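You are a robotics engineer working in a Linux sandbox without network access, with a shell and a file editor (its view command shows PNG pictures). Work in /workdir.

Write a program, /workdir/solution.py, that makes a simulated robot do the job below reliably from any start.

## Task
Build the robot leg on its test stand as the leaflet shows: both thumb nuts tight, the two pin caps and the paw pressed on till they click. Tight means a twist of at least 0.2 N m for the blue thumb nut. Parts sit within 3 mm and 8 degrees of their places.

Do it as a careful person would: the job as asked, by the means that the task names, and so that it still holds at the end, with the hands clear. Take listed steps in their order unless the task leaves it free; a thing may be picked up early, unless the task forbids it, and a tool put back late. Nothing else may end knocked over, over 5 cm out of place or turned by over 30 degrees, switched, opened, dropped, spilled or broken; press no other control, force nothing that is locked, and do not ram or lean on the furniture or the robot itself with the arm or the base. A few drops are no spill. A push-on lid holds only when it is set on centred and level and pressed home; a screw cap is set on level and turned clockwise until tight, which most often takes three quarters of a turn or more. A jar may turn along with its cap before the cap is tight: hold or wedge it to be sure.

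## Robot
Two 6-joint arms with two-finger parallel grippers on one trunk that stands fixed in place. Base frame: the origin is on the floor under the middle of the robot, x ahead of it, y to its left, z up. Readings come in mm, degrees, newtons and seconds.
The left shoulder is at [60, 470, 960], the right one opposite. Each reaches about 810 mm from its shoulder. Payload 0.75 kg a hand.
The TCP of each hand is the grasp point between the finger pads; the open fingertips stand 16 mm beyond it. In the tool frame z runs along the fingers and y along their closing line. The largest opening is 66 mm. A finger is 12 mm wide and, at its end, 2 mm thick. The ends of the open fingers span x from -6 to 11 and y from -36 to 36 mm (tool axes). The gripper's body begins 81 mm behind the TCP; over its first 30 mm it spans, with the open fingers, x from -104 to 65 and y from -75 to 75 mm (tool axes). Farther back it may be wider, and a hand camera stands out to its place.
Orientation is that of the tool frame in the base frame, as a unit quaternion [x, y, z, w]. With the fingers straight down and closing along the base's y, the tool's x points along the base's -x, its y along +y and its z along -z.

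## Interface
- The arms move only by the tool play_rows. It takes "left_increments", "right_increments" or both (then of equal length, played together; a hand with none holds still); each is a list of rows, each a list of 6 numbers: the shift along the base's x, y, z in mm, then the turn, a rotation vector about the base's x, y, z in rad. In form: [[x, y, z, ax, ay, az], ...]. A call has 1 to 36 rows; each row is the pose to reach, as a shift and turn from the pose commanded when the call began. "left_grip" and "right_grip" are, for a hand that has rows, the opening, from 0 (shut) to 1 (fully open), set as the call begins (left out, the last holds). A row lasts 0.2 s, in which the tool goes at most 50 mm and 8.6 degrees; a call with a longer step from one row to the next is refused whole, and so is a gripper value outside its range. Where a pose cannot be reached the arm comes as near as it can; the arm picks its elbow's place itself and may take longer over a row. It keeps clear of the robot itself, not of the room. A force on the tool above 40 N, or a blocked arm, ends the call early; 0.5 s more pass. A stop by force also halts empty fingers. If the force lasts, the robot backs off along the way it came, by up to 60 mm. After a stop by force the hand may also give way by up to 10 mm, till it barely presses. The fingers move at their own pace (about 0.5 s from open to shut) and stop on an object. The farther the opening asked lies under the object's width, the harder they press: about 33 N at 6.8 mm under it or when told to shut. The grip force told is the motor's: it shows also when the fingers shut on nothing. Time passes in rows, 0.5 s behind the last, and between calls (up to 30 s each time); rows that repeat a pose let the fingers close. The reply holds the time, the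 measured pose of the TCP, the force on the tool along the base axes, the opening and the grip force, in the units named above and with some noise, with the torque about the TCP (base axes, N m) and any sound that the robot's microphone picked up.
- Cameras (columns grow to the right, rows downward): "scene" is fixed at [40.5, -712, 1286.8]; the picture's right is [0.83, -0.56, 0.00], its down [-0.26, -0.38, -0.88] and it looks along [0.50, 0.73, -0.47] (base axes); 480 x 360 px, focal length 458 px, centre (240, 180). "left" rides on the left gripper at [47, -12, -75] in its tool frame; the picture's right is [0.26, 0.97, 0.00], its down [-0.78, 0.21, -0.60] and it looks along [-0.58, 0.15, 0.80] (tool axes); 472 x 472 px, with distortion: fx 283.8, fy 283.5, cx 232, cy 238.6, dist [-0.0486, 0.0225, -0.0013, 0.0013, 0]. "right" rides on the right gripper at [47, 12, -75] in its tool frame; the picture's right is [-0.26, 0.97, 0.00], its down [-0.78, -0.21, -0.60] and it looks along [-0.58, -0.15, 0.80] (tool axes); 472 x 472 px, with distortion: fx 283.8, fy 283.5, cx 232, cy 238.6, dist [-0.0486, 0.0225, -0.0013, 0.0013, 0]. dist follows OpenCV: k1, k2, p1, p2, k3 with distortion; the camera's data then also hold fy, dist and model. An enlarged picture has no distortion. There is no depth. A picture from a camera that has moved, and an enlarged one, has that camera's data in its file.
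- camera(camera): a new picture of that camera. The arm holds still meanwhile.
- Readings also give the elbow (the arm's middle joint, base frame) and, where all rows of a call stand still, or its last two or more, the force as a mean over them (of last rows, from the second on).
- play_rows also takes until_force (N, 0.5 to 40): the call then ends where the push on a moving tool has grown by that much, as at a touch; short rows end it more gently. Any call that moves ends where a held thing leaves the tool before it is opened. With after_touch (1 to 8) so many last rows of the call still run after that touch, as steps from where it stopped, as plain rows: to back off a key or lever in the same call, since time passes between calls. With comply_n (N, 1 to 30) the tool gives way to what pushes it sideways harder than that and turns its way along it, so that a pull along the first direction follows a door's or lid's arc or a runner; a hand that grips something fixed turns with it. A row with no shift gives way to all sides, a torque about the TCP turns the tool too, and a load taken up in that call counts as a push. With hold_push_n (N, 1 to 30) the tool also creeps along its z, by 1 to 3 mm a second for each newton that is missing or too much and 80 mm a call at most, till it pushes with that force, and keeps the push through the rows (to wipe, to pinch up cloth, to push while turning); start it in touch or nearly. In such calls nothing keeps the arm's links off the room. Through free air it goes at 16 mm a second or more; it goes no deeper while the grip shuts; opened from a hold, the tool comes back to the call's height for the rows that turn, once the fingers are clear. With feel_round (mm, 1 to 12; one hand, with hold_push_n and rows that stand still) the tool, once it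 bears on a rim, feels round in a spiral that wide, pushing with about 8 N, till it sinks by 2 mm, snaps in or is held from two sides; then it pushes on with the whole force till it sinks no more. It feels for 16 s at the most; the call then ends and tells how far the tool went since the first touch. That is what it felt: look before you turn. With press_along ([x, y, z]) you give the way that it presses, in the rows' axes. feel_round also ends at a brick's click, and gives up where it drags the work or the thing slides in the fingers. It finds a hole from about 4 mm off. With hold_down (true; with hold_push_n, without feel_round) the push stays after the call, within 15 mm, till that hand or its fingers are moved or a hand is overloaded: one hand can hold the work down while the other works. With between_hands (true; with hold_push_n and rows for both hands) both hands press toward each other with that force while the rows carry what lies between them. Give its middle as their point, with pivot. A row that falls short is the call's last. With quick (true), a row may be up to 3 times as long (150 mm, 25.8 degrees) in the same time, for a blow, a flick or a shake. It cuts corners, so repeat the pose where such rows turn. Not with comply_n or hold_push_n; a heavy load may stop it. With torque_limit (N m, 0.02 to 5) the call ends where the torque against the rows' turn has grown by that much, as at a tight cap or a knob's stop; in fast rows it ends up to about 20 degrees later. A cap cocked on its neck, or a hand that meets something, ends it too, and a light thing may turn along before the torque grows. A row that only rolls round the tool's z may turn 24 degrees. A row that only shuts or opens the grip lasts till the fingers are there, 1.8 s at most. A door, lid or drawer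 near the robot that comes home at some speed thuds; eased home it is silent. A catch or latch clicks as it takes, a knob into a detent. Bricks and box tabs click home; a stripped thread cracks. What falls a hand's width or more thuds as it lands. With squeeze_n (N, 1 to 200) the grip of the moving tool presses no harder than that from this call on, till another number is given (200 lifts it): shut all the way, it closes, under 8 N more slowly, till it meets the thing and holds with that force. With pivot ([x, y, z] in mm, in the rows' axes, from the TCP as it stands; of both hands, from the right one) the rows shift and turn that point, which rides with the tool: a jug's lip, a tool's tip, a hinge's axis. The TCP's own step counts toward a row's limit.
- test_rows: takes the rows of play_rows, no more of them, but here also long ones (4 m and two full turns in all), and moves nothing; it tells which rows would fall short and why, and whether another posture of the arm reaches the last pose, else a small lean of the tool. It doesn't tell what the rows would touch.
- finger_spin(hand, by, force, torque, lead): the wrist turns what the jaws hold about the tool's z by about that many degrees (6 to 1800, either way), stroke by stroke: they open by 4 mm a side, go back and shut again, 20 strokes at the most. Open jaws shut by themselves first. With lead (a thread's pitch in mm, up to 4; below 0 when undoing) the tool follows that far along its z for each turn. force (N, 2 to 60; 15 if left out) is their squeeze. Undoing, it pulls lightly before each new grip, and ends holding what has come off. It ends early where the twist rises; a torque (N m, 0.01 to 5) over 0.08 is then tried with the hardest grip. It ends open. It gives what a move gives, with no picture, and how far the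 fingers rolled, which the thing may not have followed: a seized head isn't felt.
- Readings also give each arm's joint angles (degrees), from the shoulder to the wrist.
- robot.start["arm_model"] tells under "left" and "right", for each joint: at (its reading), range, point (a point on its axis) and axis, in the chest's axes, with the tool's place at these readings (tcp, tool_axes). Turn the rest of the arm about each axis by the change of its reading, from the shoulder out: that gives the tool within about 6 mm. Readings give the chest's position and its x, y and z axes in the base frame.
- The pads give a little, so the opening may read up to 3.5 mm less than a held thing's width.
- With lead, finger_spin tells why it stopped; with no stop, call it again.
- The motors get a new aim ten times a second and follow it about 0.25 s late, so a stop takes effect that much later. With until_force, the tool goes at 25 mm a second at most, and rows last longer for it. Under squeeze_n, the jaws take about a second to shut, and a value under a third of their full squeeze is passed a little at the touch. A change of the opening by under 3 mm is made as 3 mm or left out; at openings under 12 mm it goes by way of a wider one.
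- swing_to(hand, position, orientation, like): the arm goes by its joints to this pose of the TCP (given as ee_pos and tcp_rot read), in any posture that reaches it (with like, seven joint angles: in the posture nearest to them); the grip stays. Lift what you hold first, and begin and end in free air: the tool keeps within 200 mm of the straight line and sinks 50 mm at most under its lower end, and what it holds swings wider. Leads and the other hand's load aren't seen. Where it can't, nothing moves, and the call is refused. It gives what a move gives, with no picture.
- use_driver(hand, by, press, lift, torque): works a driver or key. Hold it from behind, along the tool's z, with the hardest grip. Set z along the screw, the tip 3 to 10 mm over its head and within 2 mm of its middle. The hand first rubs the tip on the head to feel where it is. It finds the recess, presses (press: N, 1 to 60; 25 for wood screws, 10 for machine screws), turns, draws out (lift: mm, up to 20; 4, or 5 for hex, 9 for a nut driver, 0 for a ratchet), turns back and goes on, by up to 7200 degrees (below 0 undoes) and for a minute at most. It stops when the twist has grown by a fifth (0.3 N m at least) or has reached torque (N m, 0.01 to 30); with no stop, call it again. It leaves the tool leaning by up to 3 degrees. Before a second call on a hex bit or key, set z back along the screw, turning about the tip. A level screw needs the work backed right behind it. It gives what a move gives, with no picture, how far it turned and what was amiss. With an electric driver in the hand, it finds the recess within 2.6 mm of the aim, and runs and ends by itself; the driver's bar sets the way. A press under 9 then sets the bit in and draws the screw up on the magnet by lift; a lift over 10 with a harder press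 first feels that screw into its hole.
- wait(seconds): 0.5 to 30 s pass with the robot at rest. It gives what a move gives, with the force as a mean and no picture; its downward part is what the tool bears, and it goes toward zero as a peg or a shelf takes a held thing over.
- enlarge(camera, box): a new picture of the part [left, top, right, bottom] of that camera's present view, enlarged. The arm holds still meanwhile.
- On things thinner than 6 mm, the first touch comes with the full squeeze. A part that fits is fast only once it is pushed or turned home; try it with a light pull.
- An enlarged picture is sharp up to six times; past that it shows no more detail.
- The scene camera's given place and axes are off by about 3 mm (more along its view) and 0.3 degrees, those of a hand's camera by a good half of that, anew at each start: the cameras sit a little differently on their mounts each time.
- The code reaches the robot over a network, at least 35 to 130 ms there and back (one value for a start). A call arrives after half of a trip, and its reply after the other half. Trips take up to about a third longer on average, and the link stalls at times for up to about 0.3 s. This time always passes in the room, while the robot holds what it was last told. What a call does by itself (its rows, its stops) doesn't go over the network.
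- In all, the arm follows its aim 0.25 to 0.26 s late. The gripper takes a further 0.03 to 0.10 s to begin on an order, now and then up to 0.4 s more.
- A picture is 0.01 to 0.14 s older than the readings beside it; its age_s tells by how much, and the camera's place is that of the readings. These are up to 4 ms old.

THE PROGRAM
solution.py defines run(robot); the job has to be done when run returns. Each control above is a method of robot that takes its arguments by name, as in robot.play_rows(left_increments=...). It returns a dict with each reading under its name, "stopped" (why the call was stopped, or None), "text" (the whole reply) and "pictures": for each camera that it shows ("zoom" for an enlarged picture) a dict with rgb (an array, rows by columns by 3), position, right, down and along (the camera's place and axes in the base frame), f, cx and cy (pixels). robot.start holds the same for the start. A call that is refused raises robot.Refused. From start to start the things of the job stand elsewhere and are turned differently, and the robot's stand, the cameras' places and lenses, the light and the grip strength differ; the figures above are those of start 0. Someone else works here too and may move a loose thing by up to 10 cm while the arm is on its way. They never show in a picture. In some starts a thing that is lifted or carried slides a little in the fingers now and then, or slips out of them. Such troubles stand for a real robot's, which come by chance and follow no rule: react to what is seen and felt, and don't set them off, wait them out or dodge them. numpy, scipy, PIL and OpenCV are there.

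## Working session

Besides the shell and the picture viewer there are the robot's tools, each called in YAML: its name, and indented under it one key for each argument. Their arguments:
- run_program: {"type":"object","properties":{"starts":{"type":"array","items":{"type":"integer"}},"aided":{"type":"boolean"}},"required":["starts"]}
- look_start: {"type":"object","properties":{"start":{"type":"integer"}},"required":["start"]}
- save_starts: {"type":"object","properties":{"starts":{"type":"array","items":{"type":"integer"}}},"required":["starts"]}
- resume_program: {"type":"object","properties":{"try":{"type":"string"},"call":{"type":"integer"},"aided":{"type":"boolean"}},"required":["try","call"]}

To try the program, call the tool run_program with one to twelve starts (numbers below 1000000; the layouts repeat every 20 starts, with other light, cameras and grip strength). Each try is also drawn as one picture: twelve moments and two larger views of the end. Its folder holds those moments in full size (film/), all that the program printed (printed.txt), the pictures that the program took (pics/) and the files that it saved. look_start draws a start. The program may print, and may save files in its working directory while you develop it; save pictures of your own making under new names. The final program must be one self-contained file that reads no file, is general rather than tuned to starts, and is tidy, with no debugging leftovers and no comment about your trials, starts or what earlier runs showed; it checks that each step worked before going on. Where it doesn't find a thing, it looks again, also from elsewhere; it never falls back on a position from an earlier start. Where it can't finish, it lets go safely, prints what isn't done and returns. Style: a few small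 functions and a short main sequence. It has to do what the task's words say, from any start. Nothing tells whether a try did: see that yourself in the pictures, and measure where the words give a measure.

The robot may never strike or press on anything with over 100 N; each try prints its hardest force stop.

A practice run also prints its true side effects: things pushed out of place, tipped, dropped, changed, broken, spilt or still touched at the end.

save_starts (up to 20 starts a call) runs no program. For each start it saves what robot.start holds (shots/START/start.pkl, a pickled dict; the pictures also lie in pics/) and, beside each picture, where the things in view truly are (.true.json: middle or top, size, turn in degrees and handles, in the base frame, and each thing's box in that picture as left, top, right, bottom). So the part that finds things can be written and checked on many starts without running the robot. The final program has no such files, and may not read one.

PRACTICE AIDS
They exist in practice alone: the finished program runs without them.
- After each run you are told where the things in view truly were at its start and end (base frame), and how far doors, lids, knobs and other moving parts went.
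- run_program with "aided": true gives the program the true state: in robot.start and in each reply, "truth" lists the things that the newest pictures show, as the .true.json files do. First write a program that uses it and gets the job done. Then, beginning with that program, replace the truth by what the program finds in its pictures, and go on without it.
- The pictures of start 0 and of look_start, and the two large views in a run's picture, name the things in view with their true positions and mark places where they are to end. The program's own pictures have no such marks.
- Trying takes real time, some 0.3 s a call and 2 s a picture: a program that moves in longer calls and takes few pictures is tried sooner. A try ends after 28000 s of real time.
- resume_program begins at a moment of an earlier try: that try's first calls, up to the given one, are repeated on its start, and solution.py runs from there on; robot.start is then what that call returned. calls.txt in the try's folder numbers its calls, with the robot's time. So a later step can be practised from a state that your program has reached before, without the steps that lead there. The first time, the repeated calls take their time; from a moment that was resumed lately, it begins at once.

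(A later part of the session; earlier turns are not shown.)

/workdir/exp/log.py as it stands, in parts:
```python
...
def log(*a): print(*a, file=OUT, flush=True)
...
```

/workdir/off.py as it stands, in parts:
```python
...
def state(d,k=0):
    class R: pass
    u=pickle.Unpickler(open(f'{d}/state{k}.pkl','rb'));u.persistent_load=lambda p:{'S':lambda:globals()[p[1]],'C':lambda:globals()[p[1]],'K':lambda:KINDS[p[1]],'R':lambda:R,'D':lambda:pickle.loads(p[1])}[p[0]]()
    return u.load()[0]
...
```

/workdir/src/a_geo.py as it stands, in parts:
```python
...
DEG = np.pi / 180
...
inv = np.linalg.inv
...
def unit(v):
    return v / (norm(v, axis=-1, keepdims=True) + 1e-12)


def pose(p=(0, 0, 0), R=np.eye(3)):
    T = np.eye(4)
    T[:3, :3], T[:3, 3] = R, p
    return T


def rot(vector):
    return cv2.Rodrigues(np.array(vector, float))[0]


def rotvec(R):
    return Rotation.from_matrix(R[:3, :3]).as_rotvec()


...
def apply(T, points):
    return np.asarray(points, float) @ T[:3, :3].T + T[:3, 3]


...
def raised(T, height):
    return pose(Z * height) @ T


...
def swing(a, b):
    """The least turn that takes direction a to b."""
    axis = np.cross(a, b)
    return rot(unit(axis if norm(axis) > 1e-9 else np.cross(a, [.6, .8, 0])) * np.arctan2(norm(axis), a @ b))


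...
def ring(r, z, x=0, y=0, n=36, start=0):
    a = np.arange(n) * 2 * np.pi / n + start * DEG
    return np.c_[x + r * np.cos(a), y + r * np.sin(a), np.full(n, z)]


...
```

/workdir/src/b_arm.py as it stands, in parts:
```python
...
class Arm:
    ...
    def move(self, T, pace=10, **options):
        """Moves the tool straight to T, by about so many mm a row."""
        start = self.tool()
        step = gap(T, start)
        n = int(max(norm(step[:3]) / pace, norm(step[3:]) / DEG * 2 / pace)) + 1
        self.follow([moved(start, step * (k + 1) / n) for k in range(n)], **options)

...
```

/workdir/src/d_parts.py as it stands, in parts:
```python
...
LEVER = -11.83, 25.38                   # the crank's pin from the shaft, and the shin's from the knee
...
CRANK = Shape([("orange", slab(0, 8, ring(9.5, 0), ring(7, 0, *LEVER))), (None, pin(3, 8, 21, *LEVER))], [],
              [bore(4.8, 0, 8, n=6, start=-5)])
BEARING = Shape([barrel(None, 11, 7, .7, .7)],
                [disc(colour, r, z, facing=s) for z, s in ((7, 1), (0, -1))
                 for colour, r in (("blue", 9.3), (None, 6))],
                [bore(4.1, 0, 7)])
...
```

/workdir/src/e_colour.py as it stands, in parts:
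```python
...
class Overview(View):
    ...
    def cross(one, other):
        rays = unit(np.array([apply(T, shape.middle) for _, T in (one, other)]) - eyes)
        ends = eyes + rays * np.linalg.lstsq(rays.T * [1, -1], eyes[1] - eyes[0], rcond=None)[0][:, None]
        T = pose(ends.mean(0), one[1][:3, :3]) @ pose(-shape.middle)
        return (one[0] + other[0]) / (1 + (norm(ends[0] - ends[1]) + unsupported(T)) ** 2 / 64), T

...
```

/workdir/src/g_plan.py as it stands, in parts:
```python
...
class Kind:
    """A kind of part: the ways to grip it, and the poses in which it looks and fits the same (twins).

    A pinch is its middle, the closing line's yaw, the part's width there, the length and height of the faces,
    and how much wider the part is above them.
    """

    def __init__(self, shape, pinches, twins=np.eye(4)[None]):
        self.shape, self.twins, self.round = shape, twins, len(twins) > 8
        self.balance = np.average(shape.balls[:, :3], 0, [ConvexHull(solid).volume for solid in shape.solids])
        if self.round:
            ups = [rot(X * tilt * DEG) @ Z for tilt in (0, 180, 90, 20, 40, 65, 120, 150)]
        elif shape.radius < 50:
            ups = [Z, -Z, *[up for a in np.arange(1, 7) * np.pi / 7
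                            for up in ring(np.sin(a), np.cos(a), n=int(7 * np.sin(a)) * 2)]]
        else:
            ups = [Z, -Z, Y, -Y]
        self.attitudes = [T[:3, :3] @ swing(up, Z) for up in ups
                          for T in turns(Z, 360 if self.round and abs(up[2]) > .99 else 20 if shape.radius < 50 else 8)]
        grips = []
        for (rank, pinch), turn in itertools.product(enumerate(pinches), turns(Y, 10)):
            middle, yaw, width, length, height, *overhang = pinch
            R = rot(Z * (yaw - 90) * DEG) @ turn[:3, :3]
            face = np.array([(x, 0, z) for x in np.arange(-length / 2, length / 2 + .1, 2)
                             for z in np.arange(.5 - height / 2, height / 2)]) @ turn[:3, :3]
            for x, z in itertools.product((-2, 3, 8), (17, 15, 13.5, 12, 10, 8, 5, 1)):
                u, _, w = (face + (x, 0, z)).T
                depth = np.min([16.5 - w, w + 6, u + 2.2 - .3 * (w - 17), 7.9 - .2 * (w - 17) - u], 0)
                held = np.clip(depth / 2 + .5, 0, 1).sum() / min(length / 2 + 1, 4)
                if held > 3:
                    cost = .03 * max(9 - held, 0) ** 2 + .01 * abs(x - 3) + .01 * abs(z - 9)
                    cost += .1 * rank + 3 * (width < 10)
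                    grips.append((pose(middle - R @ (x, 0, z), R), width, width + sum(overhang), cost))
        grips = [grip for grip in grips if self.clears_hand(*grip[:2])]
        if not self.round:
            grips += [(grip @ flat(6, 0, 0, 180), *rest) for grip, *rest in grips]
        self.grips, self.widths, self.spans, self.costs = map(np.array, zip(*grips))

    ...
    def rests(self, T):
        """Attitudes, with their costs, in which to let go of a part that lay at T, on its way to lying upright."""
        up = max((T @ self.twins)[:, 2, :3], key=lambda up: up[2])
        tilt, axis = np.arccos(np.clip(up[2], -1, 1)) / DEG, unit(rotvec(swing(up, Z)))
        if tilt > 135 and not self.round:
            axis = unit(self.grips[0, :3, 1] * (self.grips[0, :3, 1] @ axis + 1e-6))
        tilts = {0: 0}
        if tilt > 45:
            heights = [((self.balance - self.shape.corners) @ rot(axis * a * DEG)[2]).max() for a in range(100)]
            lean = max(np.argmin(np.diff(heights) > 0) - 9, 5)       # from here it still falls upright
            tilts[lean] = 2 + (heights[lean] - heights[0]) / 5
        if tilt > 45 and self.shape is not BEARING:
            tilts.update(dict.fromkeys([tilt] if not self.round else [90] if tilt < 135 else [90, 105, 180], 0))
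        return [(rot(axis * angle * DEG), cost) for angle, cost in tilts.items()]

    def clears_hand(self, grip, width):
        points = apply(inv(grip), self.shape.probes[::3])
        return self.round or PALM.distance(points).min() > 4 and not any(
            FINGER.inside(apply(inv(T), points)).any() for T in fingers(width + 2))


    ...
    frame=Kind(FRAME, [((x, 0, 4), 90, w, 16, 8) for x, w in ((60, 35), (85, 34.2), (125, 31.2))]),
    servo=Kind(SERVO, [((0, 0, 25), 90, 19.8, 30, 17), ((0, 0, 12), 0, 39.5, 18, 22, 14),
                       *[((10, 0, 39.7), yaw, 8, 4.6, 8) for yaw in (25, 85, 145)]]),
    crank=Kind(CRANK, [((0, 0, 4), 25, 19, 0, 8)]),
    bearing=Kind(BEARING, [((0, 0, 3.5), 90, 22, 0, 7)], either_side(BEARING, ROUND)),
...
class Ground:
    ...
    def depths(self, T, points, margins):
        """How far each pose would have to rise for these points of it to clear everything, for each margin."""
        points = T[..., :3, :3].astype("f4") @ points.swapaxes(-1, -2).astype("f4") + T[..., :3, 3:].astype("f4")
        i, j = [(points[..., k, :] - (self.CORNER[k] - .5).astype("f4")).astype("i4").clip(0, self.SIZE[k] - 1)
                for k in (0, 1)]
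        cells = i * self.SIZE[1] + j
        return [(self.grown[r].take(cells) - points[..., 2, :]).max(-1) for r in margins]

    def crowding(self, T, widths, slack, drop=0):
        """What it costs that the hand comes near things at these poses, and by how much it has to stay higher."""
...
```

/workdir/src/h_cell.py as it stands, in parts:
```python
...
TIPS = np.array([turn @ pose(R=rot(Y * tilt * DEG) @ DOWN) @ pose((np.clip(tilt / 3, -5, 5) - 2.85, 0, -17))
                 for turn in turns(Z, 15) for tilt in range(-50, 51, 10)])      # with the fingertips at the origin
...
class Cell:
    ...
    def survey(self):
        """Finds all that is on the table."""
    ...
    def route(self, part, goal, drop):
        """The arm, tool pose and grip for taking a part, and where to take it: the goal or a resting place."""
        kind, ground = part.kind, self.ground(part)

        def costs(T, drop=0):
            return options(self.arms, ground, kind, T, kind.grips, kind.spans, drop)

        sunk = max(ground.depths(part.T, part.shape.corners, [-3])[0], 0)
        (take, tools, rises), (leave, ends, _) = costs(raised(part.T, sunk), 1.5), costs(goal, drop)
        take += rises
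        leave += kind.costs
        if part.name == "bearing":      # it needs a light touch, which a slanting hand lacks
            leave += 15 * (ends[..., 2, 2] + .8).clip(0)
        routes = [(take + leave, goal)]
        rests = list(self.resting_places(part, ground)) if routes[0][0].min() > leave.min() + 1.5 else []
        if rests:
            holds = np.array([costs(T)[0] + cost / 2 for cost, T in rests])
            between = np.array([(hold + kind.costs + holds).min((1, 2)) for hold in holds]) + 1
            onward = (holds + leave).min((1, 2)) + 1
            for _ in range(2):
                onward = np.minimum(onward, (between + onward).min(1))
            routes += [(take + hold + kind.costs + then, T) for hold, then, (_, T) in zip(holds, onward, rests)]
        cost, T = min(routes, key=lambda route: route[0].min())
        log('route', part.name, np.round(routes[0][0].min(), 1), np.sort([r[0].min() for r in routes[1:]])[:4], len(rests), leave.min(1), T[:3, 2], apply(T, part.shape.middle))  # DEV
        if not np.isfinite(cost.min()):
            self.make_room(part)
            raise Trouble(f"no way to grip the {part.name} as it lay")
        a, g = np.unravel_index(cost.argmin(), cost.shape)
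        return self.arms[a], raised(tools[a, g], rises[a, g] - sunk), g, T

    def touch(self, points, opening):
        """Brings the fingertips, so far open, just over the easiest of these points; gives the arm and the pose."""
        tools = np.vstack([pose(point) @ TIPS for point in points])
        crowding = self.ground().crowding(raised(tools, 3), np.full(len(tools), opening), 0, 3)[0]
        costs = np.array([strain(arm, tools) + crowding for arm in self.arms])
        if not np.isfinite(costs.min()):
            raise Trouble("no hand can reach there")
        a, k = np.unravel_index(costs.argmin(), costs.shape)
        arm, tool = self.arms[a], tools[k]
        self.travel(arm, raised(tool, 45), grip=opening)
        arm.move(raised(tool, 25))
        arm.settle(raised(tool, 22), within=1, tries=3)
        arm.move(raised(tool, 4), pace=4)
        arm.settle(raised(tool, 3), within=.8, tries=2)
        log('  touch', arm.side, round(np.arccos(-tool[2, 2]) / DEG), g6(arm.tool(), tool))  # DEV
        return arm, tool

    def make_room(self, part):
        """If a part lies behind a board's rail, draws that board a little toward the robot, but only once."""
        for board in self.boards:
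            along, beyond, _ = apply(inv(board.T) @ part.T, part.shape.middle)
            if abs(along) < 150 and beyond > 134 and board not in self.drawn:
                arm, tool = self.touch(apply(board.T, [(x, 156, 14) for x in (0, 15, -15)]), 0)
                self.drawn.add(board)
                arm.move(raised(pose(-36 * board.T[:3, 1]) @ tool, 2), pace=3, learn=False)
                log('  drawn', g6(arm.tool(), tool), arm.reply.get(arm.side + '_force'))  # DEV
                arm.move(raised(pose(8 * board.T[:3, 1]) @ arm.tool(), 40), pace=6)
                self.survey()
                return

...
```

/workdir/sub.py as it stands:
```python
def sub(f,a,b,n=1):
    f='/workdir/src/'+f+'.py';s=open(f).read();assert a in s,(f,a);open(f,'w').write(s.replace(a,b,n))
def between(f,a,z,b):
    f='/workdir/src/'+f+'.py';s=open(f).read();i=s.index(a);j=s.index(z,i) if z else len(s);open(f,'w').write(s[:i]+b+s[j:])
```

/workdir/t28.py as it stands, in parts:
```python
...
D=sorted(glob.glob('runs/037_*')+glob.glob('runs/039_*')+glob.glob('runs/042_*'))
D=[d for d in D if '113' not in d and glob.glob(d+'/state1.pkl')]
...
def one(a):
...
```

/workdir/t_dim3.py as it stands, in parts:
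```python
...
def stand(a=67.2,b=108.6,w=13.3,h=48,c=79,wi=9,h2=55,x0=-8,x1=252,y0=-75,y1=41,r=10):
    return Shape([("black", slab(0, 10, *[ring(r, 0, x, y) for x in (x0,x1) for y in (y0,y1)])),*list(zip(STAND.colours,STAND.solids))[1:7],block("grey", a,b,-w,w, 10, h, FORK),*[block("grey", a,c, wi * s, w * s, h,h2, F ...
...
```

```bash
cd /workdir; for d in runs/0[2-4]*; do n=$(cat $d/printed.txt 2>/dev/null | grep -c "left the tool"); [ "$n" != 0 ] && echo "$d $n $(grep -h -i 'give up\|giving up' $d/printed.txt | cut -c1-80)"; done; ls -d runs/0[3-4]* | wc -l; for d in runs/0[2-4]*; do [ -f $d/out.txt ] && grep -h -A14 "left the tool" $d/out.txt | grep -h "identify\|route" | head -3 | cut -c1-150 | sed "s|^|$d |"; done; sed -n 1,200p src/b_arm.py
```

```text
runs/031_start70 1 
runs/032_start80 1 
runs/032_start84 1 GIVE UP 5 the bearing could not be fitted
runs/037_start105 1 
runs/037_start106 3 
runs/037_start109 3 
runs/039_start122 1 
runs/040_start140 1 Giving up: the servo could not be fitted. Not fitted: servo, crank, bearing, shi
runs/040_start142 1 
runs/040_start144 2 
runs/044_start149 3 Giving up: the nut could not be fitted. Not fitted: nut, nut, paw.
runs/044_start151 2 
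runs/046_start149 1 
runs/047_start152 1 Giving up: the crank could not be fitted. Not fitted: crank, bearing, shin, bear
66
runs/031_start70 #89 identify cover 0.0 [456.9 350.4 812.4] 9
runs/031_start70 #90 identify cover 0.76 [452.3 266.4 761.7] 7
runs/031_start70 route cover [1.2] [ 1. inf]
runs/032_start80 #34 identify crank 0.0 [ 548.3 -191.4  717.7] 65
runs/032_start80 #35 identify crank 0.81 [ 470.1 -142.7  761. ] 0
runs/032_start80 #36 identify spacer 0.64 [ 402.8 -152.6  760.8] 180
runs/032_start84 #47 identify bearing 0.15 [480.8  10.3 829.2] 91
runs/032_start84 #48 identify nut 0.61 [ 478.3 -151.1  758.5] 0
runs/032_start84 #49 identify bearing 0.0 [ 655.7 -445.9  757.1] 86
runs/037_start105 #58 identify shin 0.66 [375.9  10.5 753.6] 0
runs/037_start105 route shin [0.9] [inf 0.7] [ -0.    0.    1.  533.3  56.3 788. ]
runs/037_start106 #17 identify frame 0.6 [351.5 350.9 775.8] 0
runs/037_start106 route frame [0.1] [ 0. inf] [  0.    0.    1.  565.8  71.8 778. ]
runs/037_start106 route paw [0.8] [0.  0.4] [  0.    0.    1.  331.8 176.7 803. ]
runs/037_start109 #27 identify servo 0.45 [ 375.3 -180.   761.7] 91
runs/037_start109 route servo [ inf  inf  inf  inf  inf  inf  inf  inf  inf  inf  inf  inf  inf  inf 17.2  inf  inf  inf  9.1  inf  inf  inf  inf  inf  inf] [1.8 2. ] [
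runs/037_start109 #30 identify servo 0.4 [334.4 167.  750. ] 90
runs/039_start122 route nut 1.5 [] 0 [0.  0.7] [-0.  0.  1.] [464.3 139.1 819.4]
runs/046_start149 #86 identify cover 0.06 [459.2 372.2 771.6] 8
runs/046_start149 #87 identify cover 0.85 [475.9 236.4 752.5] 169
runs/046_start149 route cover 1.1 [] 0 [1.  1.5] [-0.  0.  1.] [398.2  37.1 809. ]


# ---------------------------------------------------------------- the arms

LOWEST_JOINTS = np.array([-170, -100, 14, -120, 12, -170])
HIGHEST_JOINTS = np.array([170, 67, 172, 120, 122, 170])
FRICTION = np.array([.3, .65, .5, .12, .12, .3])        # degrees by which each joint trails its aim
WEIGHT = 6.8                                            # newtons that make the arm sag so
SAG = np.array([0, .14, .1, .16, .11, 0])               # degrees of sag for each mm that a degree lifts the tool


def forward(q):
    """The tool's pose from the shoulder at joint angles q, and how each degree of them moves it."""
    T, frames = np.eye(4), []
    links = (0, 0, 0), (0, 0, 0), (59.55, 0, 300), (0, 0, 300), (0, 0, 0), (0, 0, 0)
    for angle, axis, link in zip(q, (Z, Y, Y, Z, Y, Z), links):
        T = T @ pose(link, rot(axis * angle * DEG))
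        frames.append((T[:3, 3], T[:3, :3] @ axis))
    T = T @ pose(Z * 199.8)
    points, axes = np.array(frames).transpose(1, 0, 2)
    return T, np.c_[np.cross(axes, T[:3, 3] - points), axes].T * DEG


def backward(T):
    """The joint angles, elbow up, that put the tool at T from the shoulder; the elbow's is 0 out of reach."""
    x, y, z = np.moveaxis(T[..., :3, 3] - 199.8 * T[..., :3, 2], -1, 0)
    upper, offset = np.hypot(59.55, 300), np.arctan2(59.55, 300)
    bend = np.arccos(np.clip((x * x + y * y + z * z - upper ** 2 - 300 ** 2) / (600 * upper), -1, 1))
    lean = np.arctan2(np.hypot(x, y), z) - np.arctan2(300 * np.sin(bend), upper + 300 * np.cos(bend))
    turn = np.arctan2(y, x)
    x, y, z = np.moveaxis(T[..., :3, :3], (-2, -1), (0, 1))
    x, y = x * np.cos(turn) + y * np.sin(turn), y * np.cos(turn) - x * np.sin(turn)
    x, z = x * np.cos(lean + bend) - z * np.sin(lean + bend), z * np.cos(lean + bend) + x * np.sin(lean + bend)
    wrist = np.arctan2(y[2], x[2]), np.arccos(np.clip(z[2], -1, 1)), np.arctan2(z[1], -z[0])
    return np.stack([turn, lean - offset, (bend + offset) * (bend > 0), *wrist], -1) / DEG


class Trouble(Exception):
    """A step did not work."""


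def camera_pose(picture):
    axes = np.array([picture["right"], picture["down"], picture["along"]]).T
    return pose(picture["position"], Rotation.from_matrix(axes).as_matrix())


class Arm:
    """One arm: its readings, the errors in them, and moves that allow for its soft, sticky joints."""

    def __init__(self, robot, side):
        self.robot, self.side = robot, side
        s = self.sign = 1 if side == "left" else -1
        self.shoulder = pose((60, 470 * s, 960))
        self.errors, self.blind, self.clicks, self.load = np.zeros(17), 3., 0, None
        self.seat = camera_pose(dict(position=(47, -12.6 * s, -75.5), right=(.2565 * s, .9665, 0),
                                     down=(-.7755, .206 * s, -.5965), along=(-.577, .153 * s, .8025)))
        self.note(robot.start)
        self.told_mount = inv(self.read) @ camera_pose(robot.start["pictures"][side])
        self.sent, self.adrift = self.resting(), False
        self.trim, self.way, self.green = np.zeros(6), np.zeros(6), None

    def note(self, reply):
        self.reply = reply
        self.read = pose(reply[self.side + "_ee_pos"], Rotation.from_quat(reply[self.side + "_tcp_rot"]).as_matrix())
        self.q = backward(inv(self.shoulder) @ self.read)
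        self.opening = reply[self.side + "_opening"]
        self.clicks += any(sound in str(reply.get("heard")) for sound in ("snap", "click"))
        if reply.get("heard"): log('   heard', reply["heard"])  # DEV

    def base(self):
        return moved(self.shoulder, np.r_[self.errors[6:9], self.errors[9:11] * DEG, 0])

    @property
    def mount(self):
        return moved(self.seat, self.errors[11:] * np.repeat([1, DEG], 3))

    def tool(self, q=None):
        """Where the tool truly is at these readings."""
        return self.base() @ forward((self.q if q is None else q) + self.errors[:6])[0]

    def joints(self, T):
        """The readings at which the tool truly is at T."""
        return backward(inv(self.base()) @ T) - self.errors[:6]

    def slopes(self, q, point):
        """How each of the errors moves what the camera sees at this point."""
        def at_point(steps, origin):
            return np.vstack([steps[:3] + np.cross(steps[3:].T, point - origin).T, steps[3:]])
        tool, units = self.tool(q), np.diag(np.repeat([1, DEG], 3))
        return np.hstack([at_point(forward(q + self.errors[:6])[1], tool[:3, 3]),
                          at_point(units[:, :5], self.base()[:3, 3]),
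                          at_point(np.kron(np.eye(2), tool[:3, :3]) @ units, (tool @ self.mount)[:3, 3])])

    def sag(self, q):
        return SAG * forward(q)[1][2]

    def resting(self):
        """The commanded pose at which the arm would come to rest as it stands."""
        return self.shoulder @ forward(self.q + self.sag(self.q))[0]

    def play(self, aims, grip=None, **options):
        """Sends the motors through these joint angles, one a row; longer steps are split."""
        poses = [self.sent]
        for q0, q1 in zip([backward(inv(self.shoulder) @ self.sent), *aims], aims):
            step = gap(forward(q1)[0], forward(q0)[0])
            turns = abs(q1 - q0)
            n = int(max(norm(step[:3]) / 36, norm(step[3:]) / DEG / 6.5, turns[:3].sum() / 8, turns[3:].max() / 7)) + 1
            poses += [self.shoulder @ forward(q0 + (q1 - q0) * (k + 1) / n)[0] for k in range(n)]
        for k in range(1, len(poses), 36):
            rows = {self.side + "_increments": [gap(T, self.sent).tolist() for T in poses[k:k + 36]]}
            if grip is not None:
                rows[self.side + "_grip"] = float(np.clip(grip / 66, 0, 1))
            self.note(self.robot.play_rows(**rows, **options))
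            self.sent = poses[k:k + 36][-1]
            if self.reply["stopped"] or "out of reach" in self.reply["text"]:
                log('STOP', self.reply["stopped"] or self.reply["text"][:200])  # DEV
                self.sent, self.adrift = self.resting(), True
                if "torque_limit" in options:
                    return
                raise Trouble(f"the {self.side} arm stopped: {self.reply['stopped'] or 'out of reach'}")

    def anchor(self):
        """A call that ends early leaves the commanded pose unsure; this rises and makes it known again."""
        if self.adrift:
            with contextlib.suppress(Trouble):
                self.move(raised(self.tool(), 35), learn=False)
            with contextlib.suppress(self.robot.Refused):
                self.note(self.robot.swing_to(hand=self.side, position=self.sent[:3, 3].tolist(),
                                              orientation=Rotation.from_matrix(self.sent[:3, :3]).as_quat().tolist(),
                                              like=self.reply[self.side + "_joint angles"]))
            self.adrift = False

    def follow(self, poses, grip=None, learn=True, **options):
        """Takes the tool through these poses, one a row, leading each joint by its friction."""
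        path = [self.q, *self.joints(np.array(poses)).clip(LOWEST_JOINTS - 2, HIGHEST_JOINTS + 2)]
        aims = []
        for q0, q1 in zip(path, path[1:]):
            moving = abs(q1 - q0) * len(poses) * norm(forward(q1)[1].T * [1, 1, .5, 40, 40, 40], axis=1) > .15
            self.way = np.where(moving, np.sign(q1 - q0), self.way)
            aims.append(np.where(moving, q1, q0) + self.sag(q1) + self.trim
                        + self.way * FRICTION * np.where(moving, 1, .5))
        self.play(aims + aims[-1:], grip, **options)
        if learn:
            self.trim += .4 * np.clip(path[-1] - self.q, -.3, .3) * moving

    def move(self, T, pace=10, **options):
        """Moves the tool straight to T, by about so many mm a row."""
        start = self.tool()
        step = gap(T, start)
        n = int(max(norm(step[:3]) / pace, norm(step[3:]) / DEG * 2 / pace)) + 1
        self.follow([moved(start, step * (k + 1) / n) for k in range(n)], **options)

    def bear(self, T, push, radius=0., rows=10):
        """Presses down with about so many newtons where the tool stands, near T, and circles with the wrist."""
        q = self.joints(T)
        J = forward(q)[1]
        lead = np.tanh((q - self.q) * norm(J[:2], axis=0) / .5)
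        lead[1] = 1
        self.way = np.sign(lead)
        aim = q + self.sag(q) * (1 - push / WEIGHT) + self.trim + lead * FRICTION
        circle = ring(radius, 0, n=rows, start=radius * 500)[:, :2] @ np.linalg.pinv(J[:2, 3:5], .2).T
        self.play([*aim + np.pad(circle, ((0, 0), (3, 1))), aim, aim])

    def settle(self, T, points=((0, 0, 13),), within=.5, tries=6):
        """Corrects the tool till these points of it stand over their places."""
        for _ in range(tries):
            miss = apply(self.tool(), points) - apply(T, points)
            if norm(miss[:, :2], axis=1).max() < within and abs(miss[:, 2]).max() < 1.5:
                return True
            self.move(T)
        return False

    def grip(self, opening, rows=4, **options):
        still = {self.side + "_increments": [[0] * 6] * rows, self.side + "_grip": float(np.clip(opening / 66, 0, 1))}
        self.note(self.robot.play_rows(**still, **options))

    def look(self, points=None):
        """A picture from the hand, enlarged to hold these points."""
        box = np.array([0., 0, 472, 472])
        if points is not None:
            c = apply(inv(self.tool() @ self.mount), points)
            pixels = (c[:, :2] / np.maximum(c[:, 2:], 10) * 281 + [232, 238]).clip(0, 472)
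            half = np.clip(np.ptp(pixels, axis=0).max() / 2 + 10, 40, 236)
            middle = ((pixels.min(0) + pixels.max(0)) / 2).clip(half, 472 - half)
            box = np.r_[middle - half, middle + half]
        return View(self.robot.enlarge(camera=self.side, box=box.round().tolist())["pictures"]["zoom"], self)
```

```bash
cd /workdir; sed -n '98,205p' src/h_cell.py
```

```text
        for arm in self.arms:
            for point, distance, roll, lean in SURVEY[arm.side]:
                self.travel(arm, viewing(arm, np.array([*point, TABLE + 10.]), distance, roll + turn, lean), grip=66)
                views.append(arm.look())
            arm.green = board_green(views[-len(SURVEY[arm.side]):])
        return views

    def landmarks(self):
        """Finds the boards and the stand between them, and the first time also the arms' errors; gives the views."""
        for _ in range(3):
            views = self.overlook()
            overview = Overview(views)
            for board, y in zip(self.boards, (390, -190)):
                board.T = overview.find(BOARD, 480, y, 140, range(-120, -59, 5))[1]
            between = (self.boards[0].T + self.boards[1].T)[:2, 3] / 2
            self.stand.T = overview.find(STAND, *between, 130, range(0, 360, 6))[1]
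            things = [self.stand, *self.boards]
            for search in 45, 15, 0, 0:
                agreed = calibrate([] if self.things else self.arms, things, sight(views, things, search))
                for view in views:
                    view.place()
            log('agreed', agreed)  # DEV
            if agreed.min() >= 3:
                return views
        raise Trouble("the stand and the boards are not clearly seen")

    def survey(self):
        """Finds all that is on the table."""
        views = self.landmarks()
        for arm in self.arms:
            arm.blind = 1.5
        for view in views:
            view.place()
        for part in self.parts:
            part.T = None if part.place is None else self.stand.T @ part.place
        overview = Overview(views)
        self.table_edge = overview.on_level(np.argwhere(overview.table)[:, ::-1], TABLE)[:, 0].min() - 16
        foot = overview.find(LEAFLET_FOOT, 720, 110, 130, range(-15, 16, 5))[1]
        beside = [Thing("furniture", shape, flat(*board.T[:2, 3], TABLE))
                  for shape, board in zip((CHEST, BENCH), self.boards)]
        beside += [Thing("leaflet", LEAFLET, foot), Thing("cradles", CRADLES, self.boards[0].T)]
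        self.things = [self.stand, *self.boards, *beside, *self.parts]
        self.take_stock(views)

    def observe(self, points, other=None, without=None):
        """A close, slanting picture of these points past the other things, from another side than an other view."""
        centre, ground, choices = points.mean(0), self.ground(), []
        distance = max(165, 2 * norm(points - centre, axis=1).max())
        for arm in self.arms:
            tools = np.array([viewing(arm, centre, distance * k, roll, (lean, 0), arm.mount[:3, 2])
                              for k in (1, 1.3, 1.7) for roll in range(0, 360, 20) for lean in range(-15, 50, 15)])
            eyes = (tools @ arm.mount)[:, :3, 3]
            sights = unit(eyes - centre)
            costs = strain(arm, tools) + 20 * (sights[:, 2] - .78) ** 2 + norm(eyes - centre, axis=1) / 150
            costs += .3 * (arm in self.parked) + 1e3 * (ground.depths(tools, HAND, [10])[0] > -12)
            if other:
                costs += 10 * (sights @ unit(other.T[:3, 3] - centre) - .6).clip(0)
            choices += [(cost, arm, tool) for cost, tool in zip(costs, tools) if cost < 1e3]

        def cost(choice):
            return choice[0] - 4 * View.foreseen(*choice[1:]).shows(points, self.screens(without)).mean()

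        if not choices:
            raise Trouble("no hand can look there")
        _, arm, tool = min(sorted(choices, key=first)[:60], key=cost)
        self.travel(arm, tool, grip=66)
        return arm.look(padded(points, 12))

    def observe_twice(self, points, without=None):
        one = self.observe(points, None, without)
        return one, self.observe(points, one, without)

    def track_stand(self, views):
        """Follows the stand, which stands loose, and what is built on it; tells whether it was seen."""
        fit = Fit(STAND, self.stand.T, views, spread((2, 2, .01), (.01, .01, .5)), 3, self.screens(self.stand), .3)
        log('  stand', round(fit.score, 2), fit.count, g6(fit.T, self.stand.T)[[0, 1, 5]])  # DEV
        if fit.score > .2:
            self.stand.T = fit.T
            for part in self.parts:
                if part.place is not None and part.T is not None:
                    part.T = fit.T @ part.place
        return fit.score > .2

    def find_stand(self):
        if not self.track_stand(self.observe_twice(apply(self.stand.T, STAND.corners))):
            self.survey()

    def take_stock(self, views):
        """Looks closely at whatever these views show that may be a missing part: by its colours, then at anything."""
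        ruled_out, sightings = [], []
        for part in [*self.parts] * 3 + [None] * 4:
            missing = [other for other in self.parts if other.T is None]
            if part in missing:
                alike = next((names for names in LOOK_ALIKES if part.name in names), ())
                shape, missing = part.shape, [part, *[other for other in missing if other.name in alike]]
            elif part is None and missing:
                shape = BLOB
            else:
                continue
            yaws = range(0, 360, 8) if part and not part.kind.round else [0]
            area, T = Overview(views, self.known() + ruled_out, 2).find(shape, 490, 80, 600, yaws, (9, 20, 30))
            log('area', part and part.name, round(area), apply(T, shape.middle)[:2])  # DEV
            if area > 5:
                sightings.append(self.identify(missing, shape, T))
                if not self.accept(*sightings[-1], CLEAR):
                    ruled_out.append(Thing("nothing", SPOT, flat(*apply(T, shape.middle)[:2], TABLE)))
        for sighting in sorted(sightings, key=first, reverse=True):
            self.accept(*sighting, .7 * CLEAR)
```

```bash
cd /workdir; cat sub.py; cat > e.py <<'E'
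from sub import *
f='src/g_plan.py'
sub(f,'''    and how much wider the part is above them.
    """

    def __init__(self, shape, pinches, twins=np.eye(4)[None]):''','''    and how much wider the part is above them. Spare pinches are for a part that has fallen awkwardly.
    """

    def __init__(self, shape, pinches, twins=np.eye(4)[None], spare=()):''')
sub(f,'enumerate(pinches), turns','enumerate([*pinches, *spare]), turns')
sub(f,'3 * (width < 10)','3 * (pinch in spare)')
sub(f,'''(0, 0, 12), 0, 39.5, 18, 22, 14),
                       *[((10, 0, 39.7), yaw, 8, 4.6, 8) for yaw in (25, 85, 145)]]),
    crank=Kind(CRANK, [((0, 0, 4), 25, 19, 0, 8)]),''','''(0, 0, 12), 0, 39.5, 18, 22, 14)],
               spare=[((10, 0, 39.7), yaw, 8, 4.6, 8) for yaw in (25, 85, 145)]),
    crank=Kind(CRANK, [((0, 0, 4), 25, 19, 0, 8)],
               spare=[((-5.4, 11.6, 4), 115, 44.5, 0, 8), *[((*LEVER, 15), yaw, 6, 0, 12) for yaw in (115, 25)]]),''')
E
python e.py; time python t28.py 40 "[2]"
cat > t29.py <<'E'
import t28
from t28 import *
for a in eval(sys.argv[1]):
    r=one(a);c=state(D[a[0]%len(D)],a[1]);print(r[0],r[1],r[2],r[6],'stand',apply(inv(c.stand.T),[*r[6],750]).round(),'boardR',apply(inv(c.boards[1].T),[*r[6],750]).round())
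E
python t29.py "[(10,3),(0,12),(11,12),(13,12),(8,1)]"
```

```text
def sub(f,a,b,n=1):
    f='/workdir/src/'+f+'.py';s=open(f).read();assert a in s,(f,a);open(f,'w').write(s.replace(a,b,n))
def between(f,a,z,b):
    f='/workdir/src/'+f+'.py';s=open(f).read();i=s.index(a);j=s.index(z,i) if z else len(s);open(f,'w').write(s[:i]+b+s[j:])
('crank', (0,)) {0: 5, 1: 3, 'notake': 2} 0.8 [(19, 10, 0)]
('crank', (90, -150)) {'notake': 13} 1.3 []
('crank', (90, 15)) {'notake': 12} 1.6 []
('crank', (160, 120)) {3: 1, 2: 2, 1: 2} 3.6 [(19, 0, 160), (19, 20, 160), (19, 40, 70), (19, 0, 0)]
[(0, 2, 'notake'), (1, 2, 'notake'), (3, 2, 'notake'), (6, 2, 'notake'), (7, 2, 'notake'), (9, 2, 'notake'), (10, 2, 'notake'), (12, 2, 'notake'), (13, 2, 'notake'), (14, 2, 'notake'), (16, 2, 'notake'), (17, 2, 'notake'), (19, 2, 'notake'), (20, 2, 'notake'), (21, 2, 'notake'), (22, 2, 'notake'), (24, 2, 'notake'), (27, 2, 'notake'), (28, 2, 'notake'), (29, 2, 'notake'), (30, 2, 'notake'), (33, 2, 'notake'), (34, 2, 'notake'), (36, 2, 'notake'), (37, 2, 'notake'), (38, 2, 'notake'), (39, 2, 'notake')]
bearing (0,) notake [577. -39.] stand [104.  64.  10.] boardR [-205.   26.   10.]
nut (0,) notake [ 671. -120.] stand [347. 135.  10.] boardR [-78. 157.  10.]
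nut (180,) notake [647. -45.] stand [-104.  -55.   10.] boardR [-154.  141.   10.]
nut (90,) notake [ 695. -198.] stand [425. 158.  10.] boardR [ -0. 181.  10.]
servo (90, 90) notake [477.  36.] stand [187. -55.  10.] boardR [-233.  -36.   10.]Traceback (most recent call last):
  File "/workdir/e.py", line 3, in <module>
    sub(f,'''    and how much wider the part is above them.
    ~~~^^^^^^^^^^^^^^^^^^^^^^^^^^^^^^^^^^^^^^^^^^^^^^^^^^^^
        """
        ^^^
    ...<3 lines>...
    
    
        def __init__(self, shape, pinches, twins=np.eye(4)[None], spare=()):''')
        ^^^^^^^^^^^^^^^^^^^^^^^^^^^^^^^^^^^^^^^^^^^^^^^^^^^^^^^^^^^^^^^^^^^^^^^^
  File "/workdir/sub.py", line 2, in sub
    f='/workdir/src/'+f+'.py';s=open(f).read();assert a in s,(f,a);open(f,'w').write(s.replace(a,b,n))
                                ~~~~^^^
FileNotFoundError: [Errno 2] No such file or directory: '/workdir/src/src/g_plan.py.py'

real	0m27.748s
user	0m41.576s
sys	0m1.408s
```

```bash
cd /workdir; sed -i "s|f='src/g_plan.py'|f='g_plan'|" e.py; python e.py; time python t28.py 40 "[2]"
```

```text
('crank', (0,)) {0: 6, 1: 4} 1.1 [(19.0, 10, 0)]
('crank', (90, -150)) {1: 7, 2: 6} 4.6 [(6.0, 50, 0), (19.0, 0, 0)]
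('crank', (90, 15)) {0: 5, 1: 6, 2: 1} 4.1 [(6.0, 40, 0)]
('crank', (160, 120)) {3: 1, 2: 2, 1: 2} 6.0 [(19.0, 0, 160), (19.0, 20, 160), (19.0, 40, 70), (19.0, 0, 0)]
[]
real	0m53.072s
user	1m33.087s
sys	0m1.426s
```

```bash
cd /workdir; cat > e.py <<'E'
from sub import *
f='g_plan'
between(f,'''        tilt, axis = np.arccos(np.clip(up[2]''','''    def clears_hand''','''        tilt, axis = np.arccos(np.clip(up[2], -1, 1)) / DEG, unit(rotvec(swing(up, Z)))
        if tilt < 45:
            return [(np.eye(3), 0)]
        tilts = [] if self.shape is BEARING else [90] if tilt < 135 else [90, 105, 180]
        stays = [rot(axis * angle * DEG) for angle in (tilts if self.round else [tilt])]
        if tilt > 135 and not self.round:
            axis = unit(self.grips[0, :3, 1] * (self.grips[0, :3, 1] @ axis + 1e-6))
        heights = [((self.balance - self.shape.corners) @ rot(axis * a * DEG)[2]).max() for a in range(100)]
        lean = max(np.argmin(np.diff(heights) > 0) - 9, 5)       # from here it still falls upright
        return [(np.eye(3), 0), (rot(axis * lean * DEG), 2 + (heights[lean] - heights[0]) / 5), *[(R, 0) for R in stays]]

''')
sub(f,'''                    cost += .1 * rank + 3 * (pinch in spare)
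                    grips.append((pose(middle - R @ (x, 0, z), R), width, width + sum(overhang), cost))''','''                    cost += .1 * rank + 3 * (pinch in spare)
                    grips.append((pose(middle - R @ (x, 0, z), R), width, width + sum(overhang), cost, pinch in spare))''')
sub(f,'self.grips, self.widths, self.spans, self.costs =','self.grips, self.widths, self.spans, self.costs, self.spare =')
f='h_cell'
sub(f,'leave += kind.costs\n','leave += kind.costs + 10 * kind.spare\n')
sub(f,'''    def touch(self, points, opening):''','''    def touch(self, points, opening, extra=0):''')
sub(f,'''np.full(len(tools), opening), 0, 3)[0]
''','''np.full(len(tools), opening), 0, 3)[0] + extra
''')
sub(f,'''        """If a part lies behind a board's rail, draws that board a little toward the robot, but only once."""''',
'''        """Frees a part that can't be gripped: behind a board's rail by drawing that board back a little, once."""''')
sub(f,'''                self.survey()
                return

''','''                self.survey()
                return
        self.nudge(part)

    def nudge(self, part):
        """Pushes a part toward free ground, near its top, so that it falls on its base if it stands on edge."""
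        ground, points = self.ground(part), apply(part.T, part.shape.probes)
        centre, starts, costs = apply(part.T, part.kind.balance), [], []
        for way in ring(1, 0, n=24):
            met = points[abs((points - centre) @ np.cross(Z, way)) < 7]
            starts.append([*(centre + way * (((met - centre) @ way).min() - 10))[:2], met[:, 2].max() - 8])
            path = np.array([pose(way * far) @ part.T for far in (0, 8, 16, 24)])
            tight, wide = ground.depths(path, part.shape.probes, (1, 10))
            cost = (tight - tight[0]).clip(0, 10).sum() / 3 + wide[-1].clip(0, 20) / 10 + 4 * way @ part.T[:3, 2]
            cost += max(self.table_edge + 20 - apply(path[-1], part.shape.corners)[:, 0].min(), 0) / 2
            ends = pose(starts[-1] + way * 30 + Z * 3) @ TIPS
            costs.append(cost - 2 * ends[:, :3, 2] @ way + ground.crowding(ends, np.zeros(len(ends)), 0, 3)[0])
        arm, tool = self.touch(starts, 0, np.hstack(costs))
        push = pose(30 * unit((centre - apply(tool, (2.85, 0, 17))) * [1, 1, 0]))
        log('  nudge', push[:3, 3], part.T[:3, 2], centre)  # DEV
        part.last, part.T = pose(push[:3, 3] * .8) @ part.T, None
        arm.move(push @ raised(tool, 3), pace=3, learn=False)
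        arm.move(raised(arm.tool(), 45))

''')
E
python e.py; grep -n "def pose" -A8 src/a_geo.py; grep -n "def ring" -A6 src/a_geo.py; grep -n "def apply" -A5 src/a_geo.py; cat mk; cat exp/full.py; cat exp/log.py; sed -n '/^def recognise/,$p' src/e_colour.py
```

```text
29:def pose(p=(0, 0, 0), R=np.eye(3)):
30-    T = np.eye(4)
31-    T[:3, :3], T[:3, 3] = R, p
32-    return T
33-
34-
35-def rot(vector):
36-    return cv2.Rodrigues(np.array(vector, float))[0]
37-
79:def ring(r, z, x=0, y=0, n=36, start=0):
80-    a = np.arange(n) * 2 * np.pi / n + start * DEG
81-    return np.c_[x + r * np.cos(a), y + r * np.sin(a), np.full(n, z)]
82-
83-
84-def lathe(profile, x=0, y=0, n=36):
85-    return np.vstack([ring(r, z, x, y, n) for r, z in profile])
47:def apply(T, points):
48-    return np.asarray(points, float) @ T[:3, :3].T + T[:3, 3]
49-
50-
51-def moved(T, step):
52-    """T shifted and turned about its own origin, both along the outer axes."""
#!/bin/sh
cat src/*.py exp/log.py exp/$1.py > solution.py; python -c "import ast;ast.parse(open('solution.py').read())"

RESUME=None;UPTO=15
def run(robot):
    robot=ROBOT[0]=Log(robot);cv2.setNumThreads(1);k=0;cell=None
    try:
        if RESUME: cell,k=restore(robot,RESUME)
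        else: cell=Cell(robot,[s.name for s in LEAFLET_STEPS]);cell.survey()
        CELL[0]=cell
        for k in range(k,UPTO):
            dump(cell,robot,k);carry_out(cell,LEAFLET_STEPS[k])
        dump(cell,robot,UPTO);log('DONE')
    except (Trouble,robot.Refused) as e: log('GIVE UP',k,e);print('GIVE UP',k,e)
    except Exception:
        import traceback;log('CRASH',traceback.format_exc()[-700:]);print('CRASH')
    try: cell.free_hands()
    except Exception as e: log('END',e)
    robot.save()

import pickle, time
np.set_printoptions(precision=1, suppress=True, linewidth=200)
OUT = open('out.txt', 'w')
def log(*a): print(*a, file=OUT, flush=True)
class Log:
    def __init__(s,robot):
        s.base=0; s.r=robot; s.start=robot.start; s.Refused=robot.Refused; s.log=[('start',{},s.strip(robot.start))]
    def strip(s,r):
        d=dict(r)
        if d.get('pictures'): d['pictures']={k:{a:b for a,b in v.items() if a!='rgb'} for k,v in d['pictures'].items()}
        return d
    def __getattr__(s,n):
        f=getattr(s.r,n)
        def g(**k):
            t=time.time(); r=f(**k); d=s.strip(r); d['real']=time.time()-t; s.log.append((n,k,d)); return r
        return g
    def save(s): pickle.dump(s.log,open('log.pkl','wb'))
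def down(yaw,tilt=0): return rot([0,0,yaw*DEG])@rot([0,-tilt*DEG,0])@np.diag([-1.,1,-1])
def truthpose(t):
    n=t['name'].split()[-1];sh=STAND if n=='stand' else KINDS[n].shape;R=rot(Z*t['yaw']*DEG);return pose(np.array(t['centre'])-R@sh.middle,R)
NF=[0];KEEP=True
def nameof(shape): return [k for k,x in globals().items() if x is shape][0]
def pack(v,screens=()): return {**{k:getattr(v,k) for k in('T','f','centre','size','q','opening','tool')},'jpg':cv2.imencode('.png',v.rgb)[1],'side':v.arm.side,'green':v.arm.green,'screens':[(nameof(a),b,c) for a,b,c in [*v.screens,*screens]]}
def shown(shape,T,views,screens=(),guess=None):
    v=views[-1];im=v.rgb.copy();e=Edges(v,shape,T,.5,screens,most=300)
    if len(e.index):
        for u,w in zip(e.pixels,e.match(T,.15)[1]): cv2.circle(im,tuple(np.round(u*16).astype(int)),14,(0,255,0) if w>.25 else (255,0,0),-1,cv2.LINE_AA,4)
    NF[0]+=1;cv2.imwrite(f'fit{NF[0]:03d}.jpg',im[...,::-1])
    if KEEP: pickle.dump((nameof(shape),T,[pack(v,screens) for v in views],guess),open(f'fit{NF[0]:03d}.pkl','wb'))
    return f'#{NF[0]}'
def g6(A,B): return gap(A,B)/[1,1,1,DEG,DEG,DEG]
class PK(pickle.Pickler):
    def persistent_id(s,o):
        if isinstance(o,Shape): return ('S',nameof(o))
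        if isinstance(o,Kind): return ('K',[k for k in KINDS if KINDS[k] is o][0])
        if isinstance(o,Log): return ('R',0)
        if isinstance(o,tuple) and len(o)==5 and o[0] is Trouble: return ('K','nut')
        if isinstance(o,dict) and 'pictures' in o: return ('D',pickle.dumps({k:v for k,v in o.items() if k!='pictures'}))
        if isinstance(o,type) and o.__name__ in('Cell','Arm','Part','Thing'): return ('C',o.__name__)
def dump(cell,robot,k):
    call=len(robot.log)-1+robot.base;PK(open(f'state{k}.pkl','wb')).dump((cell,k,call));log('STATE',k,'call',call,'t',round(time.time()-T0),'cpu',round(time.process_time()))
def restore(robot,f):
    u=pickle.Unpickler(open(f,'rb'));u.persistent_load=lambda p:{'S':lambda:globals()[p[1]],'C':lambda:globals()[p[1]],'K':lambda:KINDS[p[1]],'R':lambda:robot,'D':lambda:pickle.loads(p[1])}[p[0]]()
    cell,k,robot.base=u.load();cell.__dict__.setdefault("drawn",set());cell.setbacks=Trouble,robot.Refused,ValueError,IndexError,cv2.error;cell.__dict__.setdefault("table_edge",cell.boards[1].T[0,3]-195);return cell,k
T0=time.time();ROBOT=[None]
def true_offset(cell,part,step):
    tr=truths(ROBOT[0]);st=[t for t in tr if 'stand' in t['name']];ps=[t for t in tr if t['name'].split()[-1]==part.name]
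    if not st or not ps: return ''
    S=truthpose(st[0]);o=[apply(inv(S),t['centre'])-apply(step.place,part.shape.middle) for t in ps];return min(o,key=norm).round().astype(int)
def truths(robot):
    out=[]
    for n,k,r in robot.log[::-1]:
        for t in r.get('truth') or []:
            if not any(t['name']==u['name'] and (t['name'].split()[-1] not in('bearing','cap','nut','spacer') or norm(np.subtract(t['centre'],u['centre']))<8) for u in out): out.append(t)
    return out
CELL=[None]
def PROBE(arm,step):
    cell=CELL[0];out=[];n=[]
    for g,pt in zip(step.guides,apply(cell.stand.T,step.points)):
        th=cell.built.get(g,cell.stand);f=cell.measure(arm,th,(1.5,1.5,.5),(.1,.1,.5),3,ring(42 if th is cell.stand else 30,pt[2]-12,*pt[:2],8));out.append(apply(f.T@inv(th.T),pt)-pt);n+=[f.score,f.count]
    log('  PROBE',np.ravel(out).round(2).tolist(),np.round(n,2).tolist(),arm.tool()[:2,0].round(2).tolist(),arm.way)
def yaw_of(T): return np.arctan2(T[1, 0], T[0, 0]) / DEG
def recognise(kind, views, point, known, ground, hints=()):
    """How well a part of this kind, somewhere near a point, can agree with two views, and at which pose."""
    shape, eyes = kind.shape, np.array([view.T[:3, 3] for view in views])
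    layers = [[unexplained(view, known)] for view in views]
    screens = [(thing.shape, thing.T, -.1) for thing in known]

    def unsupported(T):
        sunk, afloat = ground.depths(T, shape.corners, (-3, 6)) * np.array([1, -1])
        return max(sunk - 3, afloat - 9, 0)

    def cross(one, other):
        rays = unit(np.array([apply(T, shape.middle) for _, T in (one, other)]) - eyes)
        ends = eyes + rays * np.linalg.lstsq(rays.T * [1, -1], eyes[1] - eyes[0], rcond=None)[0][:, None]
        T = pose(ends.mean(0), one[1][:3, :3]) @ pose(-shape.middle)
        return (one[0] + other[0]) / (1 + (norm(ends[0] - ends[1]) + unsupported(T)) ** 2 / 64), T

    def rate(guesses, reach, by_edges=kind.round):
        found = [sweep(view, shape, guesses, reach, screens if reach < 9 else ()) if by_edges else
                 zip(match(view, layer, shape, guesses, reach, int(view.f / 160) + 1))
                 for view, layer in zip(views, layers)]
        return sorted([max(itertools.starmap(cross, itertools.product(*pair)), key=first) for pair in zip(*found)],
                      key=first)

    def refine(T, steps, reach, by_edges=kind.round):
        for step in steps:
            turned = [T @ about(shape.middle, axis * step * DEG) for axis in (0 * X, X, -X, Y, -Y, Z, -Z)]
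            T = rate(turned, reach, by_edges)[-1][1]
        return T

    def polish(T, turn, bonus=1):
        score, T = agree(shape, T, views, spread(3, turn), screens)
        upright = 0 if kind.round else (T @ kind.twins)[:, 2, 2].max()
        return score * bonus * (1 + .05 * upright) / (1 + unsupported(T) / 4), T

    rated = rate([pose(point, R) @ pose(-shape.middle) for R in kind.attitudes], 22)
    fits = [polish(rate([T], 6)[0][1], 8) for T in hints]
    while rated and len(fits) < 13:
        T = rated[-1][1]
        rated = [pair for pair in rated if kind.angle(pair[1], T) > 35]
        fits.append(polish(refine(T, (10, 5, 5, 2.5), 3), 12))
        T = fits[-1][1]
        axis = 2 if kind.round else abs(T[2, :3]).argmax()
        if abs(T[2, axis]) > (.985 if kind.round else .93):
            middle = apply(T, shape.middle)
            T = about(middle, rotvec(swing(T[:3, axis] * np.sign(T[2, axis]), Z))) @ T
            if not kind.round:
                T = rate([about(middle, Z * yaw * DEG) @ T for yaw in range(-12, 13, 3)], 8, True)[-1][1]
            fits.append(polish(T, (.01, .01, 3), 1.15))
    if not kind.round:
        fits.append(polish(refine(max(fits, key=first)[1], (9, 6, 6, 3), 6, True), 12))
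    for axis in X, Z:
        fits.append(polish(max(fits, key=first)[1] @ about(shape.middle, axis * np.pi), 8))
    return max(fits, key=first)
```

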